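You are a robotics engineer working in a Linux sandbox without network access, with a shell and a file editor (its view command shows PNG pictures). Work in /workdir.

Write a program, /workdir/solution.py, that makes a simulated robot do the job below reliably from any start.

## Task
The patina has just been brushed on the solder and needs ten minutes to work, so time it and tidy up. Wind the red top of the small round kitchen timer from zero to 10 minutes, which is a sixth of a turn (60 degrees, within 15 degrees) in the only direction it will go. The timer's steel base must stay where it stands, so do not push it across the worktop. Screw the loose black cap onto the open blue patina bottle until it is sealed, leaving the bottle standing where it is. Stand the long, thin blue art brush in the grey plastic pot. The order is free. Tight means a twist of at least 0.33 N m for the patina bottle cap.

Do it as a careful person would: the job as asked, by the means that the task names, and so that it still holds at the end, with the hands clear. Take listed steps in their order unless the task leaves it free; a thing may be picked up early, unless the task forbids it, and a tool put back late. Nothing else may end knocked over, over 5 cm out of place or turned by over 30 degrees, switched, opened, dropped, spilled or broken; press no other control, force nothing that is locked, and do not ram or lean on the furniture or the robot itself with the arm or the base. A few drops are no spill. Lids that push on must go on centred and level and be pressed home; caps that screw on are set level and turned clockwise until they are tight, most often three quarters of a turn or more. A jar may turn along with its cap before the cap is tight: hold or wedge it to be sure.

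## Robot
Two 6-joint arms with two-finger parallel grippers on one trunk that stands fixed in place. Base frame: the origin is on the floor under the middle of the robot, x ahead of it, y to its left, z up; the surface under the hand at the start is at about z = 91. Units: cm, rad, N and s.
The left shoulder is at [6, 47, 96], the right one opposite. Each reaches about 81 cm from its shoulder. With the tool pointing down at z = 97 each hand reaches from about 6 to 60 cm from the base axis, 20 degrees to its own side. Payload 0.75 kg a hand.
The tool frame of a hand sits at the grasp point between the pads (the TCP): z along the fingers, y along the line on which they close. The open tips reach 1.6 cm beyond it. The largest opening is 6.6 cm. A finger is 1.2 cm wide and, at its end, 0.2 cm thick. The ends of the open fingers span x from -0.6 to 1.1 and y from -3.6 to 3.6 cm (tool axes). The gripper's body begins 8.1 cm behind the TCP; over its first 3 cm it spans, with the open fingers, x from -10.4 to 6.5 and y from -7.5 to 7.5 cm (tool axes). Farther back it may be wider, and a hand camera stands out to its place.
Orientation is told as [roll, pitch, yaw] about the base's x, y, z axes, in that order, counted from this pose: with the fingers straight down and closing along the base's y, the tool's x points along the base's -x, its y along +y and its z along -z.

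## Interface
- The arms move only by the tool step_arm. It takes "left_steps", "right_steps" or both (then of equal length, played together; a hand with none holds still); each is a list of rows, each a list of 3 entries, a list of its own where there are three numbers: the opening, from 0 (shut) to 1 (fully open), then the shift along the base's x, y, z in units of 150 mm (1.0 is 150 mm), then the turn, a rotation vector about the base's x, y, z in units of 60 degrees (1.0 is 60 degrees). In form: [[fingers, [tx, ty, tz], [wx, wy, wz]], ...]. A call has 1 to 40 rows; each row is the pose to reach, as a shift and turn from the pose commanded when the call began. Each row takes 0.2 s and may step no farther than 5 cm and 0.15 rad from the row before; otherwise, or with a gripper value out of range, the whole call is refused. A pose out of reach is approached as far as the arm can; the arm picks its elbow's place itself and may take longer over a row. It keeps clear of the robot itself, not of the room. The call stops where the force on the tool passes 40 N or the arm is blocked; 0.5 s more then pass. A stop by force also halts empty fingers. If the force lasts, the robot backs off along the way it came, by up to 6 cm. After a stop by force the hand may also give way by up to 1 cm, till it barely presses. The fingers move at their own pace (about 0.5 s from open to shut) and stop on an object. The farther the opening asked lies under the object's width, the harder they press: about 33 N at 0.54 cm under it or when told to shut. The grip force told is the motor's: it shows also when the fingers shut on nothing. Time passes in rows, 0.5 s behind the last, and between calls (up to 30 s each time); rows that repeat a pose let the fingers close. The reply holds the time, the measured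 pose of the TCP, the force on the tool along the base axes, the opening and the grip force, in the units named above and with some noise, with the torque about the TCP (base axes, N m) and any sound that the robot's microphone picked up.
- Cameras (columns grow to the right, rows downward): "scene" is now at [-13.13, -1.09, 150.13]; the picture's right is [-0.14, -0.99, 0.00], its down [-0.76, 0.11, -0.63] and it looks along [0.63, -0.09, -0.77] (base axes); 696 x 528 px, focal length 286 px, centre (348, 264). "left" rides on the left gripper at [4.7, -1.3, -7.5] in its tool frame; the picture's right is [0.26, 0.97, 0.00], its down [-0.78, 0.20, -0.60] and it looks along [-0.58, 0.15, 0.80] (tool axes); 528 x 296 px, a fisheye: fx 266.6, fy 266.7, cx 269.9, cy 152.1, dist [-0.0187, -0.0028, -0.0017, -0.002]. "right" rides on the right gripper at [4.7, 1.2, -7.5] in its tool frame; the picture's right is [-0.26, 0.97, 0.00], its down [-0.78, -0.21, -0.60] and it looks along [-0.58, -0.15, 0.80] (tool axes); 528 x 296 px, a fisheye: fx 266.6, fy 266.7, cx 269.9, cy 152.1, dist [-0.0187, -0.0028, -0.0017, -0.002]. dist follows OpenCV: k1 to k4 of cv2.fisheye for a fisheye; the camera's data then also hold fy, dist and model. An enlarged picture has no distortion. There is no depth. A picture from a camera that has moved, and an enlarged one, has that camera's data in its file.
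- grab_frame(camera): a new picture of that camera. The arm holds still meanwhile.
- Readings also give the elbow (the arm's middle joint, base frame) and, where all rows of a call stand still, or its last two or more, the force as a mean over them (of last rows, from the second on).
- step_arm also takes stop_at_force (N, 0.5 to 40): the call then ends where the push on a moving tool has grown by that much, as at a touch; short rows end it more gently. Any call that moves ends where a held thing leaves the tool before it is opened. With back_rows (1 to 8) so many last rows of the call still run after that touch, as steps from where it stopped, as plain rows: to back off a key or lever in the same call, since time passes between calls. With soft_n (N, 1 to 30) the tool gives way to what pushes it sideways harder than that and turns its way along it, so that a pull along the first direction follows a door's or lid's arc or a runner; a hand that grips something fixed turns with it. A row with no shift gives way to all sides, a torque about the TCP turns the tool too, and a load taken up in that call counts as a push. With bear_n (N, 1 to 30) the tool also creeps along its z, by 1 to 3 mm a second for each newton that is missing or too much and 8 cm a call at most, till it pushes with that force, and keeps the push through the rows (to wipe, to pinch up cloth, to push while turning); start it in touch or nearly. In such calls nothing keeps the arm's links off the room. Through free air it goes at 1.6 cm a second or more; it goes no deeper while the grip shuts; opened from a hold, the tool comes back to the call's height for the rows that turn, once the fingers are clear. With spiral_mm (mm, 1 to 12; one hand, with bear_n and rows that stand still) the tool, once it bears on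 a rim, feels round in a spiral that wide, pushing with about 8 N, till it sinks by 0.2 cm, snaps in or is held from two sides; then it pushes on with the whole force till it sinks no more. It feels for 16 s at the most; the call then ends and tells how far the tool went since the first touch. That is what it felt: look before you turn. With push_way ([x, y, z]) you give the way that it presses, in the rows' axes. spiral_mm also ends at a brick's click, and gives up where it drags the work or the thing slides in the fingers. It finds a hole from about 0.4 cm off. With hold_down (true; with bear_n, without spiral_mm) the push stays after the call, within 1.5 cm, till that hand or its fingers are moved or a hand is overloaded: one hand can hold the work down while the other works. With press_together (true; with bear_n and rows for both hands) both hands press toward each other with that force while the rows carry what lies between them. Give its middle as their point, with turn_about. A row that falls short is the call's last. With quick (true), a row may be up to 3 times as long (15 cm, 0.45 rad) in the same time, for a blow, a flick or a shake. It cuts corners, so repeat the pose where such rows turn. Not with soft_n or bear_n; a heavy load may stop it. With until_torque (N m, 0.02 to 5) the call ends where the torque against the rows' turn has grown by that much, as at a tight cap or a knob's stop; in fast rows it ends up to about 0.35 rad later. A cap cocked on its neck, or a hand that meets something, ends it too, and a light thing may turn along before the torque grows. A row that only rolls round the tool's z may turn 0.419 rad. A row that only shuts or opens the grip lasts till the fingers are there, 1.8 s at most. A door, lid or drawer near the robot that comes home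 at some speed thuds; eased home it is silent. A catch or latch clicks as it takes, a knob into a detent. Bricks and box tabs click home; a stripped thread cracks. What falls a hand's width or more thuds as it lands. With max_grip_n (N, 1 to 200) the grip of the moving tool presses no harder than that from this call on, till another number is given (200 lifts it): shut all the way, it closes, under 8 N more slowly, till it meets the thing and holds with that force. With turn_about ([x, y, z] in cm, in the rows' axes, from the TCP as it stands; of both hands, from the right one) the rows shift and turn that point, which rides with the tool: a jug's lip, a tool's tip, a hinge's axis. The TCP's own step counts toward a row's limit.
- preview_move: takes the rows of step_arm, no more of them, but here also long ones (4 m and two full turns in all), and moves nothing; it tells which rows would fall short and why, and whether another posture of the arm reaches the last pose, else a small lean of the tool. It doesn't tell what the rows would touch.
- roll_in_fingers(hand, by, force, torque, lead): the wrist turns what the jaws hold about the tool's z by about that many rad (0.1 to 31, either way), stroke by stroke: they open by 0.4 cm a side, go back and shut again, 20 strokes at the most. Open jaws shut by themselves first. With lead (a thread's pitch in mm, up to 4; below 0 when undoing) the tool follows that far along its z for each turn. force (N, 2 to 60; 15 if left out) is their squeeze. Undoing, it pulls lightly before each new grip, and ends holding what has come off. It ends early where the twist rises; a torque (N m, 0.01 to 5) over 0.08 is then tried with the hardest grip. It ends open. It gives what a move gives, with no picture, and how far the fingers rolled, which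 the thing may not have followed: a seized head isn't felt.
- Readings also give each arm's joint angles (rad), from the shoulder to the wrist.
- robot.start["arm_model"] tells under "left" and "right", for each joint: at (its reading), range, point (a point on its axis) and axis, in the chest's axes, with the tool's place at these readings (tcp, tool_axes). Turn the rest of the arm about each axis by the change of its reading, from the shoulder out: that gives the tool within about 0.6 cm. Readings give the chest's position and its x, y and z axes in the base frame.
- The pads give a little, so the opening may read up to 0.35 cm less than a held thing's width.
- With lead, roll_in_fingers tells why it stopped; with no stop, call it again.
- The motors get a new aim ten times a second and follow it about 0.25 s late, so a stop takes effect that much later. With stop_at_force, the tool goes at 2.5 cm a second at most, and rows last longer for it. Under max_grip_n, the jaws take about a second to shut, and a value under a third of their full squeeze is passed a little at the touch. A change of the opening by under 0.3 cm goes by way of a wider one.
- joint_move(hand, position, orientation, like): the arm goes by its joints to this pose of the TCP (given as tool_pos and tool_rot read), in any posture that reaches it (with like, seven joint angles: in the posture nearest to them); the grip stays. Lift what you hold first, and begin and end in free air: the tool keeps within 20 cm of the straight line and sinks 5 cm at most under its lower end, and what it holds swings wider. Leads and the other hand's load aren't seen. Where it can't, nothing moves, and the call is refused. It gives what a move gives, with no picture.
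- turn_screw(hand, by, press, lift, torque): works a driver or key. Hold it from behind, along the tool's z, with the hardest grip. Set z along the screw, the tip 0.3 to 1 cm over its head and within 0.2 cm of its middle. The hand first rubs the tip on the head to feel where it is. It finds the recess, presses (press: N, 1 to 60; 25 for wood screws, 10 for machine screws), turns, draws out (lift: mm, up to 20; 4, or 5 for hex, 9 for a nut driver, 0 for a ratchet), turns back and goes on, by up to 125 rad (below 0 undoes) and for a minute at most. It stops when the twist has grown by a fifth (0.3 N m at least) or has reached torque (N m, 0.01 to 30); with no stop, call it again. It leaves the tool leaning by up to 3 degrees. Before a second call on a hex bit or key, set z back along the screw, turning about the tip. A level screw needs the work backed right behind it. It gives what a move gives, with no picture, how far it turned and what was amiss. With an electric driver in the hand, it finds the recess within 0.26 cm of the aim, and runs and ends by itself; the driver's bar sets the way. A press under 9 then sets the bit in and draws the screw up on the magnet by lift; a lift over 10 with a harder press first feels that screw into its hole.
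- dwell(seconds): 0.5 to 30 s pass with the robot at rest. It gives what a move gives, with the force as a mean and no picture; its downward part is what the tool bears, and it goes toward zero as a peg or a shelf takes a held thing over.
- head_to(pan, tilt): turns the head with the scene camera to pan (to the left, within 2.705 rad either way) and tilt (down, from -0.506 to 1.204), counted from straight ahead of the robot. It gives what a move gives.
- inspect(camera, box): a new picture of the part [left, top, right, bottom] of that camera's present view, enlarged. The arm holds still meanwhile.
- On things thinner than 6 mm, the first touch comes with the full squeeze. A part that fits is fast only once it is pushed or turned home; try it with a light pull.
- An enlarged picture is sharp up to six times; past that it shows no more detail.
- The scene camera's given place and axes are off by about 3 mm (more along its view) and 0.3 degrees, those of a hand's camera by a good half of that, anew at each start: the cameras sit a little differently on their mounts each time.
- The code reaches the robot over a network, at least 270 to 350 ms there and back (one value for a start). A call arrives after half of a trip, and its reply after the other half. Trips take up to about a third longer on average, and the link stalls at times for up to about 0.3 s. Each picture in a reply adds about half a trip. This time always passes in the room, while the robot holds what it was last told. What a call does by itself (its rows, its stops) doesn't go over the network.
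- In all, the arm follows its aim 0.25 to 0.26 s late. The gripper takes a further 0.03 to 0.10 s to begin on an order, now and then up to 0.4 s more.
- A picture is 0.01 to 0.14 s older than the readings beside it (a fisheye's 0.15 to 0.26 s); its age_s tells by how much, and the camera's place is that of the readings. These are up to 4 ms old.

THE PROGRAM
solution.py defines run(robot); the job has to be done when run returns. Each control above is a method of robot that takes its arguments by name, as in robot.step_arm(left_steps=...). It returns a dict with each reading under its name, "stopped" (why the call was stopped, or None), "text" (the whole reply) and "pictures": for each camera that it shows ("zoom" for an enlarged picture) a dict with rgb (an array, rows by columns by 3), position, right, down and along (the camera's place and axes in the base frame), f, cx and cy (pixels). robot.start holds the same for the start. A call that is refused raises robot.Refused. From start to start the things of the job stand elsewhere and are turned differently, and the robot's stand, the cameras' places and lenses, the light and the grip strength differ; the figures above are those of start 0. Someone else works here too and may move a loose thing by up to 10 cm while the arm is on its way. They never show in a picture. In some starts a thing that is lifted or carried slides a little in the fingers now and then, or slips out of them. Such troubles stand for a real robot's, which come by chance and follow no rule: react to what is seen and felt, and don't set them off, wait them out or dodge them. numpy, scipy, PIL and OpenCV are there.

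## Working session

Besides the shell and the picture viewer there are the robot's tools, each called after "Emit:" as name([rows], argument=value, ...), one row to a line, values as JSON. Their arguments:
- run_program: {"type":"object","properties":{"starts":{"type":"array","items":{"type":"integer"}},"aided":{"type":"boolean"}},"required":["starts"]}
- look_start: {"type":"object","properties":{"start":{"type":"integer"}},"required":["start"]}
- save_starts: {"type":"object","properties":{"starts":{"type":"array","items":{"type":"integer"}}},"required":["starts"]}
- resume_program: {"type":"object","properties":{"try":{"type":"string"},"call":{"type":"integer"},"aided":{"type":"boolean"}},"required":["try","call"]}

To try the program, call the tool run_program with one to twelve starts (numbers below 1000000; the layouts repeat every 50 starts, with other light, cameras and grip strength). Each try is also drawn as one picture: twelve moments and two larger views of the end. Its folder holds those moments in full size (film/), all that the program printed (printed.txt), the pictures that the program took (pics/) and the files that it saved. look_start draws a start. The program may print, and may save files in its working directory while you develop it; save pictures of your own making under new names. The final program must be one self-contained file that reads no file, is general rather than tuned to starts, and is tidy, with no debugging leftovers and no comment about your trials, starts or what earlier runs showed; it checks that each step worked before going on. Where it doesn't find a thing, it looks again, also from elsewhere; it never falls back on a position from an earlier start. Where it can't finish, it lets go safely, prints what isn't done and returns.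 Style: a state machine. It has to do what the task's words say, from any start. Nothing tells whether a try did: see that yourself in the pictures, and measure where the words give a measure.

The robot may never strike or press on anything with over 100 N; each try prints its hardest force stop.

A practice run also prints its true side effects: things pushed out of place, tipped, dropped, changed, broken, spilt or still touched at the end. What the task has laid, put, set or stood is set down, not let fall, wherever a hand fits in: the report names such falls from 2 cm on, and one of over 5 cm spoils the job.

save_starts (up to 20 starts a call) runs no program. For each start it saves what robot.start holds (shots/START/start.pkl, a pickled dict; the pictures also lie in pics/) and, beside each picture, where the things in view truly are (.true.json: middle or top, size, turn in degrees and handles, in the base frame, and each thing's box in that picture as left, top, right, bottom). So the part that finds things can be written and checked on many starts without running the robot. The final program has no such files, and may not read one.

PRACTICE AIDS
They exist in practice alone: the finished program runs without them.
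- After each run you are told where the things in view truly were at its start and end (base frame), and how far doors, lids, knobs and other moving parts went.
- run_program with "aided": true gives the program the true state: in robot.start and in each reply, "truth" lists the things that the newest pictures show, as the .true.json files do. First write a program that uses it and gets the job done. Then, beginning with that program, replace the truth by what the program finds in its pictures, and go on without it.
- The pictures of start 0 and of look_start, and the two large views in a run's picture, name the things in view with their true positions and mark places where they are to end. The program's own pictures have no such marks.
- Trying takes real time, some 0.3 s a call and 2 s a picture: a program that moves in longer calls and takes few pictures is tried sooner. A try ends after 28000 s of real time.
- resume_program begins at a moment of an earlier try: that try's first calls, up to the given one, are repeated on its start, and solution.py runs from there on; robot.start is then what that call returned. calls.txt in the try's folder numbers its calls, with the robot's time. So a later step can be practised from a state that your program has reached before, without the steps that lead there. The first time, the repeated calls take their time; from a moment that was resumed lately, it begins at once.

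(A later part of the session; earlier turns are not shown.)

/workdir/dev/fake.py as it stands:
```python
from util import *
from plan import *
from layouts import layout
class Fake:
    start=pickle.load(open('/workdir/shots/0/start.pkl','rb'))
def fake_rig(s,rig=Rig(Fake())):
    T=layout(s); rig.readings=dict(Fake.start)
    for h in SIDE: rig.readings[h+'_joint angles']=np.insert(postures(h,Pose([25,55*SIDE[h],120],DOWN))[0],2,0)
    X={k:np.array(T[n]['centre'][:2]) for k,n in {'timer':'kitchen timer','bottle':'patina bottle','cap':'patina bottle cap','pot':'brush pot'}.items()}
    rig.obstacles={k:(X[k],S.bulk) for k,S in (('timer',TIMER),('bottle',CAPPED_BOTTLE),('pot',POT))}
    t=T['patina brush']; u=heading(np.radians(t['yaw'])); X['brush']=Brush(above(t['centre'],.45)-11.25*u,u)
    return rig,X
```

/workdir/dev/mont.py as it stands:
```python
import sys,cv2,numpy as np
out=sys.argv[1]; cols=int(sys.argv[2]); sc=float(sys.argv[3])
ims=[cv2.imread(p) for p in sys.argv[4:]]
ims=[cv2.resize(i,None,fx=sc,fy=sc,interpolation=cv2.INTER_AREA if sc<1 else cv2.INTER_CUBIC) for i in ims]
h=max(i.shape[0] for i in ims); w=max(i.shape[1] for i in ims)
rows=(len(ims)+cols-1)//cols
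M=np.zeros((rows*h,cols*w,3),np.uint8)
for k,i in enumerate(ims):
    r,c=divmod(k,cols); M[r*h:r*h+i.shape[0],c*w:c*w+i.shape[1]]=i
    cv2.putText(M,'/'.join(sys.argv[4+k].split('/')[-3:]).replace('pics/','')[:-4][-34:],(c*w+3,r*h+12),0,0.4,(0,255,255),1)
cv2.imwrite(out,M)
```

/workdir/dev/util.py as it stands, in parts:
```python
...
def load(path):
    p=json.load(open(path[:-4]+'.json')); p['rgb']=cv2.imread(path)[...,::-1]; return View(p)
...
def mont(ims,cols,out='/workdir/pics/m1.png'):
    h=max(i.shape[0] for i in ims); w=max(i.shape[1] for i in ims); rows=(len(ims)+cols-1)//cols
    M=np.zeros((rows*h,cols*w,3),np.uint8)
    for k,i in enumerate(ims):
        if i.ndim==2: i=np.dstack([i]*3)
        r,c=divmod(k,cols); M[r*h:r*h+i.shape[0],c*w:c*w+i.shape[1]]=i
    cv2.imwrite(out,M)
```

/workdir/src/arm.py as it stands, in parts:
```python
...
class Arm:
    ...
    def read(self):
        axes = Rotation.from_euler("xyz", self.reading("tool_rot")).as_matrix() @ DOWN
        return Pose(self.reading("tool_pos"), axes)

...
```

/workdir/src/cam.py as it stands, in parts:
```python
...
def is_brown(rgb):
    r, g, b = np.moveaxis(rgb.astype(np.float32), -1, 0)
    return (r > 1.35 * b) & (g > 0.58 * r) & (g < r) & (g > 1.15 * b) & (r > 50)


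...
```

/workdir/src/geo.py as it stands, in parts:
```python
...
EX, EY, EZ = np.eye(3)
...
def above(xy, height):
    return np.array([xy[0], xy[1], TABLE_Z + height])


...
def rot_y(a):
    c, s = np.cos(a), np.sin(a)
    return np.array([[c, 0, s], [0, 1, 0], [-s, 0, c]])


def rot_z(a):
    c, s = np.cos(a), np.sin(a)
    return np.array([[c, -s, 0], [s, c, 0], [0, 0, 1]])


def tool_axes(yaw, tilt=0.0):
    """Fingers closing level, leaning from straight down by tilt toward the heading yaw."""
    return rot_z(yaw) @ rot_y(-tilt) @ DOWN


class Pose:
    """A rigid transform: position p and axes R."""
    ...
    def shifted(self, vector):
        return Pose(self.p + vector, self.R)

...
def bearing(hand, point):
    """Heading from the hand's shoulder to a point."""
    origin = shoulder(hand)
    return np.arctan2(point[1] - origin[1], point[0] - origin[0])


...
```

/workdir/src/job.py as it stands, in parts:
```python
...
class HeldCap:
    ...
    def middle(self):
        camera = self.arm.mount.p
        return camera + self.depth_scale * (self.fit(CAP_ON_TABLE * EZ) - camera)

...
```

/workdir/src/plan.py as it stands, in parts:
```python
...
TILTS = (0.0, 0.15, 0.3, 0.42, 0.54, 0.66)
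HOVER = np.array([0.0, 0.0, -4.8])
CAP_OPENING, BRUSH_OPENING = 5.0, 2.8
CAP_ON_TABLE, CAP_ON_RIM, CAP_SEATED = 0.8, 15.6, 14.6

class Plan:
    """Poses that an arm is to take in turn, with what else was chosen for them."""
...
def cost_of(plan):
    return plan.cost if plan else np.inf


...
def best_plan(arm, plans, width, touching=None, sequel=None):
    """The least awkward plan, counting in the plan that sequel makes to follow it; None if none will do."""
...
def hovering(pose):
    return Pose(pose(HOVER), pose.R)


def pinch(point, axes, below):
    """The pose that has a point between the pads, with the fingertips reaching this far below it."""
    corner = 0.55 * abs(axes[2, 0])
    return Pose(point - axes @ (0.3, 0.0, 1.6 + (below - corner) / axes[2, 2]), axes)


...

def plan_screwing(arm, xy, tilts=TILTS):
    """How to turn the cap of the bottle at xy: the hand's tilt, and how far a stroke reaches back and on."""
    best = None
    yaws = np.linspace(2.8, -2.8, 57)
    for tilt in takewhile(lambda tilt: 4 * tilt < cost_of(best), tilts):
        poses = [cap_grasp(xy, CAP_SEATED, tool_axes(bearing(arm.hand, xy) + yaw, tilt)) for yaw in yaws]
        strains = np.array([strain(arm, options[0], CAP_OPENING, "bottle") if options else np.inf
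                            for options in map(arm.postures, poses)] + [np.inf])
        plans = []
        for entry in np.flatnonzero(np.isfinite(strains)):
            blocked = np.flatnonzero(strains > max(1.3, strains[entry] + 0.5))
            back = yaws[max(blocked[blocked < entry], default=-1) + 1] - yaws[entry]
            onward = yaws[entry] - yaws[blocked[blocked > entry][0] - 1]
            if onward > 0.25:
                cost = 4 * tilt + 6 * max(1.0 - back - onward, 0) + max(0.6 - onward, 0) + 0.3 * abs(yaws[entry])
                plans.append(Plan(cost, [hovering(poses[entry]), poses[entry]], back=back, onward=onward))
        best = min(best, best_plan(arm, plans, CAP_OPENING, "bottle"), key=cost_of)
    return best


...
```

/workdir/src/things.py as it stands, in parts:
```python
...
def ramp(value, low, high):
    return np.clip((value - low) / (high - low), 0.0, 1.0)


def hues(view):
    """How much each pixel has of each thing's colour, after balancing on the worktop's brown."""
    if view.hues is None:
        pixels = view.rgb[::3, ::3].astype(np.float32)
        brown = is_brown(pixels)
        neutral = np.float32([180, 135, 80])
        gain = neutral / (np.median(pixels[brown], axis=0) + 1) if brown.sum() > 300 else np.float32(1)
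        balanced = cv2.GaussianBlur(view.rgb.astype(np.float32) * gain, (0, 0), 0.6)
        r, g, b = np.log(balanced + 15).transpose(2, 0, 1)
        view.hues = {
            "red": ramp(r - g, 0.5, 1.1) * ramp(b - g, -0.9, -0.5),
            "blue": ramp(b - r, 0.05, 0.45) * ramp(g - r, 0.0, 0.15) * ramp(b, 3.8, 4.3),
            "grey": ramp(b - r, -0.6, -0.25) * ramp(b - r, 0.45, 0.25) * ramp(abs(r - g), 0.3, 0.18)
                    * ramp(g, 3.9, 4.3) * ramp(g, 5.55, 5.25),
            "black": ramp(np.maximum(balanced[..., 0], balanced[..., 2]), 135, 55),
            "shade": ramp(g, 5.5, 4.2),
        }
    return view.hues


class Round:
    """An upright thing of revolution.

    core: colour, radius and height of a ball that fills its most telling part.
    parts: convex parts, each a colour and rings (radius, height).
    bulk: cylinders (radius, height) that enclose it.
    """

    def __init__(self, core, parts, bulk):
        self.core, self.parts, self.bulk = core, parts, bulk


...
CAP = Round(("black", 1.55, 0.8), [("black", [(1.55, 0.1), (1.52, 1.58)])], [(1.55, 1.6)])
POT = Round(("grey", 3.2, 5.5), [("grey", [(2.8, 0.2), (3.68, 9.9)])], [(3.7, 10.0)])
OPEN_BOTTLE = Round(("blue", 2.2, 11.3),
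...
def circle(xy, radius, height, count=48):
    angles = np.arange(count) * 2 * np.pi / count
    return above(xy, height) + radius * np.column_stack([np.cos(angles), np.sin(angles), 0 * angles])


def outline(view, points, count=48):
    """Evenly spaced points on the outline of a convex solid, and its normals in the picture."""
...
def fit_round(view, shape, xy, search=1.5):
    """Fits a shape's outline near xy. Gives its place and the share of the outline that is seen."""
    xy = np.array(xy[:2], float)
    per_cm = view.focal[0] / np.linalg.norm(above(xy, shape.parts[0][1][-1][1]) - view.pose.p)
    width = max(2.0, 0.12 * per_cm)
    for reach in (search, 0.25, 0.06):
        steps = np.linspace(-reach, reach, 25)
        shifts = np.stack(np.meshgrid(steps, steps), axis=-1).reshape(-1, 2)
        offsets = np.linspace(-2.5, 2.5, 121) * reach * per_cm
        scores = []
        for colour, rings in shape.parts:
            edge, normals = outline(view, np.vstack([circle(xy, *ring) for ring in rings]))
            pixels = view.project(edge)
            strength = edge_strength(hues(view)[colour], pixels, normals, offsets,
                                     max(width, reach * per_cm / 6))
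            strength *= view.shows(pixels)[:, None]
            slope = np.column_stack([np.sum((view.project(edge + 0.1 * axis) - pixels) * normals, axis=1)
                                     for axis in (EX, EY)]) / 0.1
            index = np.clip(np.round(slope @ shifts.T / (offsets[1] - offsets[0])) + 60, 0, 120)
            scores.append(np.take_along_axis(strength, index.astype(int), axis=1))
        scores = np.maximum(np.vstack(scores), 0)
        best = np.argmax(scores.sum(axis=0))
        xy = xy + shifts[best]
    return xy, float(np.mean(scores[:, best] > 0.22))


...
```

```bash
cd /workdir && grep MOVED runs/029*/trace.txt | cut -c9-150 | head -12; grep -A22 "STATE WIND" runs/029_start125/trace.txt | cut -c1-170; for r in runs/029*; do echo ${r:9} $(grep -E "lowered" $r/trace.txt | head -19 | sed -E 's/.*lowered \[[^ ]+ [^ ]+ ([^ ]+)\].*rel [0-9]+ \[([^]]*)\].*/\1(\2)/' | tr '\n' ' ') $(grep lifted $r/trace.txt | cut -d' ' -f4) $(grep " dial [0-9]" $r/trace.txt | cut -d' ' -f4); done
```

```text
_start119/trace.txt:149 226 MOVED patina brush [63 38.5 91.5] [55.9 39.7 91.5] -2.00 -1.00 0
_start119/trace.txt:150 226 MOVED patina brush [55.9 39.7 91.5] [53.9 40 91.5] -1.00 0.00 0
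_start129/trace.txt:154 232 MOVED patina brush [63 38.5 91.5] [56.7 40.4 91.5] -2.00 0.00 0
196 282 STATE WIND_TIMER
196 282 plan wind the timer left 1.21 [0.94 0.51 1.03 -0.22 1.34 0.67] tilt 0.30 {cost:1.21 angle:1.10}
200 292    look left [-0.12 -0.15 -0.1] [-0.23 -0.47 0.09] (349 267 0.00)
202 297    glide left [-3 -1 2 2 -3 -5] [0 1 -1 0 1 -1] [0.1 0.05 0.07] F [-2.6 3.9 -3.9]
203 297    look left [0.09 0.06 0.13] [-0.11 0.31 -0.02] (277 236 0.00)
203 297    sight timer [-0.07 0.02] 0.88
204 300    glide left [-1 8 -8 2 5 1] [0 1 1 -1 -1 1] [0.08 -0.06 -0.12] F [4.6 -5 -0.6]
205 302    glide left [-1 4 -1 -2 1 3] [0 -1 1 -1 -1 0] [0.08 0.04 -0.15] F [-3.8 5.7 -5]
206 303    glide left [-1 -1 4 3 -2 -2] [0 -1 1 1 0 -1] [-0.03 0.01 -0.07] F [7.2 -8.8 3.2]
207 303    look left [0.01 -0.04 0.02] [-0.02 0.03 -0.01] (272 236 0.00)
207 303    sight timer [0.67 -0.11] 0.60
208 307    glide left [2 -2 4 -3 -4 -2] [-1 1 -1 -1 -1 -1] [-0.04 -0.03 -0] F [-2 0.2 -3.2]
208 307 closed in [-0.04 -0.03 -0]
209 308 squeeze timer 6.06 29.20
210 310    glide left [0 -1 4 1 0 -2] [-1 1 -1 0 -1 0] [-0.08 0 -0.02] F [5.8 -9 10.8]
211 314    glide left [8 -5 8 6 3 -5] [-1 1 -1 1 1 -1] [-0.56 -0.2 0] F [-1.7 -0.5 6.8]
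211 314 wound 63.57 [-1.7 -0.5 6.8] [-0.56 -0.2 0]
212 316    glide left [0 -5 6 -1 2 2] [-1 1 -1 -1 -1 1] [-0.06 0.14 0.01] F [-15.1 13.3 -2.2]
214 319    glide left [-2 3 -4 -1 1 -1] [-1 -1 -1 -1 1 1] [0.1 0.04 -0.03] F [4.5 -2.8 1]
215 322    glide left [-2 1 2 0 -5 -5] [0 -1 0 0 0 0] [0.11 -0.03 -0.11] F [3.4 -4.4 1]
217 324    dial ((63.50 0.98) (3.00 0.67) (33.00 0.26)) None None
217 324 dial 63.50 ((dial [43.6 6.3 95.8 58.4 0]) (timer [43.6 6.3 92.7 -11 0]))
217 324 STATE SURVEY
start118 14.76(0.1 0.1 14.7) 1.00 67.00
start119 15.09(0.1 0.1 14.7) 1.00 61.00
start121 14.62(0 0 14.7) 1.00 65.50
start124 14.62(0 0 14.7) 1.00 65.50
start125 15.54(-0.2 -0.3 15.6) 14.79(0 0 14.7) 0.19 1.00 63.50
start127 14.47(0 0 14.7) 1.00 62.50
start128 14.58(0 0 14.7) 0.98 59.50
start129 14.79(0 0.1 14.7) 1.00 62.50
start14 14.87(0 0 14.6) 1.00 63.50
start85 14.52(0.1 0 14.6) 1.00 1.00 1.00 59.50
```

```bash
cd /workdir && for r in runs/02[789]*; do echo ${r:5} $(grep "sight timer" $r/trace.txt | sed 's/.*timer//' | tr '\n' ' ') $(grep " wound " $r/trace.txt | sed 's/.*\] \[/[/'); done | grep "\["; ls runs/029_start125/pics | grep left.png | tail -2; R=runs/029_start125/pics; python3 dev/mont.py pics/m1.png 2 1 $(ls $R/*left.png | tail -2)
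```

```text
027_start12 [-0.12 0.07] 1.00 [0 0] 1.00 [0.05 -0.09 -0.03]
027_start17 [-0.15 0.06] 1.00 [0 -0.01] 1.00 [-0.04 -0.1 0]
027_start2 [-0.04 0] 1.00 [-0.01 -0.02] 1.00 [-0.25 0.01 -0.06]
027_start23 [-0.05 -0.04] 1.00 [-0.02 -0.01] 0.98 [-0.31 -0.07 0.04]
027_start3 [-0.19 0.15] 1.00 [0.02 -0.02] 1.00 [-0.08 -0.11 0.06]
027_start30 [-0.09 -0.05] 1.00 [0.01 0.01] 1.00 [0.03 0.01 -0.02]
027_start8 [-0.19 0.14] 0.98 [0.01 -0.03] 0.96 [-0.05 -0.14 0.05]
028_start10 [-0.19 0.11] 0.96 [0 -0] 0.98 [0.02 -0.17 -0.03]
028_start11 [-0.06 -0.02] 1.00 [-0.01 0] 1.00 [-0.16 0.07 0.02]
028_start14 [-0.17 0.09] 1.00 [0.01 -0.01] 1.00 [0.06 -0.12 0.01]
028_start16 [-0.1 0.03] 1.00 [-0.01 -0.01] 1.00 [-0.11 0.16 -0.02]
028_start4 [-0.12 -0.1] 0.98 [-0.01 0] 0.98 [-0.12 0.2 -0.01]
028_start6 [-0.1 -0.05] 1.00 [-0.01 0] 1.00 [-0.02 0.06 -0.04]
028_start70 [-0.23 0.16] 0.92 [-0.01 0] 0.88 [0.04 -0.26 0.03]
028_start84 [-0.17 0.22] 0.94 [0.01 -0.03] 0.94 [0 -0.42 -0.03]
028_start85 [-0.17 0.09] 1.00 [0 -0.02] 1.00 [-0.02 -0.25 0.01]
028_start9 [-0.04 -0.01] 1.00 [-0.02 0] 1.00 [0.02 0.03 -0.01]
029_start118 [-0.19 0.08] 1.00 [-0.01 -0.01] 0.98 [0.01 -0.16 -0.01]
029_start119 [-0.13 0.11] 1.00 [-0.01 -0.02] 1.00 [0.11 -0.25 0.05]
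029_start121 [-0.14 0.14] 1.00 [-0.01 -0.01] 1.00 [-0.11 -0.03 -0.02]
029_start124 [-0.06 -0.02] 0.96 [-0.03 -0.01] 0.94 [-0.11 0.12 -0.01]
029_start125 [-0.07 0.02] 0.88 [0.67 -0.11] 0.60 [-0.56 -0.2 0]
029_start127 [-0.07 -0.01] 0.98 [-0.04 -0.02] 0.92 [-0.08 0.05 -0.01]
029_start128 [-0.1 0.06] 1.00 [0.01 0.01] 1.00 [-0 -0.18 -0.02]
029_start129 [-0.06 -0.03] 1.00 [-0.02 -0.03] 0.88 [-0.05 0.21 0.04]
029_start14 [-0.16 0.11] 1.00 [0 -0.03] 1.00 [-0 -0.15 -0.01]
029_start85 [-0.17 0.07] 1.00 [0 0] 1.00 [0.02 -0.24 -0.03]
236_left.png
240_left.png
```

View /workdir/pics/m1.png

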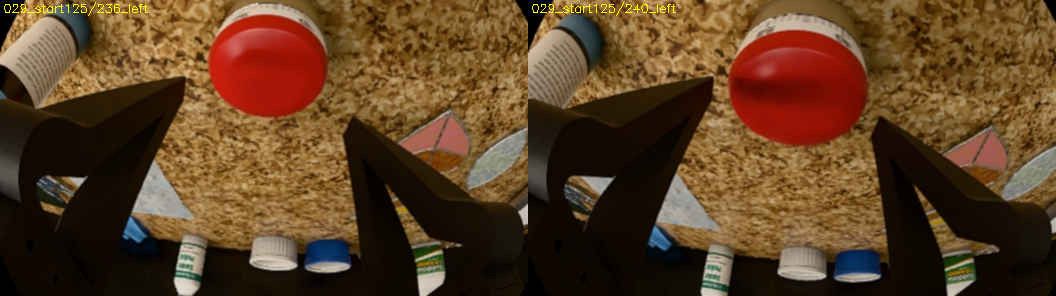

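```bash
cd /workdir && cat > /tmp/a.py <<'E'
import sys; sys.path.insert(0,'/workdir/dev')
from util import *
v=load('/workdir/runs/029_start125/pics/240_left.png'); h=hues(v)['red']
px=v.rgb[::3,::3].astype(np.float32); print(np.median(px[is_brown(px)],axis=0))
for r in range(24,160,12): print(r,v.rgb[r,275],round(float(h[r,275]),2),end='; ')
mont([(h*255).astype(np.uint8)],1)
E
python3 /tmp/a.py
```

```text
[ 128.00   94.00   47.00]
24 [ 194  179  159] 0.0; 36 [ 157   25    2] 0.0; 48 [ 167   49   38] 0.99; 60 [ 156   28   17] 1.0; 72 [ 146   16    3] 0.81; 84 [ 111   11    2] 0.92; 96 [ 111   11    0] 0.63; 108 [ 138   17    4] 0.77; 120 [ 154   20    6] 0.76; 132 [ 150   17    2] 0.49; 144 [ 128   31    8] 0.59; 156 [ 161  125   75] 0.0; 
```

View /workdir/pics/m1.png

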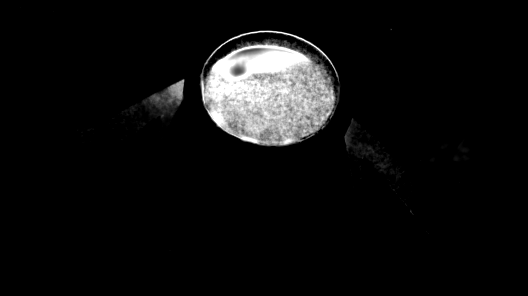

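```bash
cd /workdir && sed -n 30,100p src/geo.py && python3 - <<'E'
p='src/things.py'; s=open(p).read()
s=s.replace('''"red": ramp(r - g, 0.5, 1.1) * ramp(b - g, -0.9, -0.5),''','''"red": np.maximum(ramp(r - g, 0.5, 1.1) * ramp(b - g, -0.9, -0.5), ramp(r - g, 0.85, 1.25)),''')
s=s.replace('''    """An upright thing of revolution.

    core: colour, radius and height of a ball that fills its most telling part.
    parts: convex parts, each a colour and rings (radius, height).
    bulk: cylinders (radius, height) that enclose it.
    """

    def __init__(self, core, parts, bulk):
        self.core, self.parts, self.bulk = core, parts, bulk
''','''    """A thing of revolution.

    core: colour, radius and height of a ball that fills its most telling part.
    parts: convex parts, each a colour and rings (radius, height).
    bulk: upright cylinders (radius, height) that enclose it.
    lying: the bearing of its axis if it lies on its side.
    """

    def __init__(self, core, parts, bulk, lying=None):
        self.core, self.parts, self.bulk, self.lying = core, parts, bulk, lying

    def points(self, xy, rings):
        points = np.vstack([circle(xy, *ring) for ring in rings])
        if self.lying is None:
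            return points
        return Pose(above(xy, self.core[2]), rot_z(self.lying) @ rot_y(np.pi / 2))(points - points.mean(axis=0))
''')
s=s.replace('''POT = Round(''','''CAPS_ON_SIDE = [Round(("black", 1.55, 1.55), CAP.parts, [(1.75, 3.1)], angle) for angle in np.arange(16) * np.pi / 16]
POT = Round(''')
s=s.replace('''            edge, normals = outline(view, np.vstack([circle(xy, *ring) for ring in rings]))
''','''            edge, normals = outline(view, shape.points(xy, rings))
''')
open(p,'w').write(s)
p='src/plan.py'; s=open(p).read()
s=s.replace('CAP_ON_TABLE, CAP_ON_RIM, CAP_SEATED = 0.8, 15.6, 14.6','CAP_ON_TABLE, CAP_ON_EDGE, CAP_ON_RIM, CAP_SEATED = 0.8, 1.55, 15.6, 14.6')
s=s.replace('''def plan_screwing(''','''def plan_probe(arm, xy):
    """How to put the shut fingertips into the cap's middle, which they reach only if it is open above."""
    plans = []
    for tilt, yaw in product(TILTS, np.linspace(-2.8, 2.8, 15)):
        pose = pinch(above(xy, CAP_ON_TABLE), tool_axes(bearing(arm.hand, xy) + yaw, tilt), 0.0)
        plans.append(Plan(4 * tilt + 0.2 * abs(yaw), [Pose(pose(1.3 * HOVER), pose.R), pose]))
    return best_plan(arm, plans, CAP_OPENING, "cap")


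def plan_rolling(arm, xy, yaws, heights):
    """How to roll the cap over, a quarter turn for each new height of its middle."""
    plans = []
    for tilt, yaw in product((0.8, 0.9, 1.0, 1.1), yaws):
        turning = [tool_axes(yaw, tilt - angle) for angle in np.linspace(0, np.pi / 2, 6)]
        arc = [Pose(above(xy, 0) - axes @ (0.3, 0.0, 1.2), axes) for axes in turning]
        low = [pose.shifted(min(heights) * EZ) for pose in arc]
        plans.append(Plan(2 * tilt, [hovering(low[0]), *low, hovering(low[-1])], arc=arc))
    return best_plan(arm, plans, CAP_OPENING, "cap")


def plan_screwing(''')
open(p,'w').write(s)
E
cat > dev/t_roll.py <<'E'
from fake import *
rig,X=fake_rig(35); rig.obstacles={}
for hand in ('right',):
  arm=rig.arms[hand]
  for xy in ((41,-18),(30,-35),(55,-25),(35,0),(50,-40)):
    xy=np.array(xy,float); t=time.time()
    print(xy,[round(float(cost_of(plan_rolling(arm,xy,[bearing(hand,xy)+y,bearing(hand,xy)+y+np.pi],(.8,1.55)))),1) for y in np.arange(12)*np.pi/12],round(cost_of(plan_probe(arm,xy)),1),round(time.time()-t,1))
rig,X=fake_rig(35); xy=np.array([41.6,-18.4]); print(cost_of(plan_rolling(arm,xy,np.arange(24)*np.pi/12,(.8,))),cost_of(plan_probe(arm,xy)))
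E
python3 dev/t_roll.py
```

```text
    return Rotation.from_matrix(matrix).as_rotvec()


def unit(vector):
    return np.asarray(vector, float) / np.linalg.norm(vector, axis=-1, keepdims=True)


def heading(angle):
    return np.array([np.cos(angle), np.sin(angle), 0.0])


def wrap(angle):
    return (angle + np.pi) % (2 * np.pi) - np.pi


def above(xy, height):
    return np.array([xy[0], xy[1], TABLE_Z + height])


def rot_x(a):
    c, s = np.cos(a), np.sin(a)
    return np.array([[1, 0, 0], [0, c, -s], [0, s, c]])


def rot_y(a):
    c, s = np.cos(a), np.sin(a)
    return np.array([[c, 0, s], [0, 1, 0], [-s, 0, c]])


def rot_z(a):
    c, s = np.cos(a), np.sin(a)
    return np.array([[c, -s, 0], [s, c, 0], [0, 0, 1]])


def tool_axes(yaw, tilt=0.0):
    """Fingers closing level, leaning from straight down by tilt toward the heading yaw."""
    return rot_z(yaw) @ rot_y(-tilt) @ DOWN


class Pose:
    """A rigid transform: position p and axes R."""

    def __init__(self, p, R):
        self.p, self.R = np.array(p, float), np.array(R, float)

    def __matmul__(self, other):
        return Pose(self.p + self.R @ other.p, self.R @ other.R)

    def __call__(self, points):
        return np.asarray(points, float) @ self.R.T + self.p

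    def inv(self):
        return Pose(-self.R.T @ self.p, self.R.T)

    def shifted(self, vector):
        return Pose(self.p + vector, self.R)

    def turned(self, angle, xy):
        """This pose turned about the upright through xy."""
        return Pose(above(xy, 0) + rot_z(angle) @ (self.p - above(xy, 0)), rot_z(angle) @ self.R)

    def toward(self, other, share):
        return Pose(self.p + share * (other.p - self.p),
                    turn(share * rotvec(other.R @ self.R.T)) @ self.R)

    def gap(self, other):
        return np.linalg.norm(other.p - self.p), np.linalg.norm(rotvec(other.R @ self.R.T))


CAMERA_MOUNT = {"left": Pose([4.71, -1.245, -7.6], turn([-0.5436, -0.4184, 1.2640])),
                "right": Pose([4.71, 1.245, -7.6], turn([-0.4480, -0.5821, 1.7592]))}
[ 41.00 -18.00] [inf, inf, inf, inf, 3.3, 3.3, 3.3, 3.3, 3.3, inf, inf, inf] 0.0 0.1
[ 30.00 -35.00] [inf, inf, 3.3, 3.3, 3.3, 3.3, 3.3, 3.3, 3.3, 3.3, 3.3, inf] 0.0 0.2
[ 55.00 -25.00] [inf, inf, inf, inf, inf, inf, 3.3, inf, inf, inf, inf, inf] 0.6 0.1
[ 35.00   0.00] [inf, inf, inf, inf, inf, inf, inf, inf, inf, inf, inf, inf] 0.6 0.0
[ 50.00 -40.00] [inf, inf, inf, inf, 3.3, 3.3, 3.3, 3.3, 3.3, inf, inf, inf] 0.0 0.1
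inf 2.6667368078898326
```

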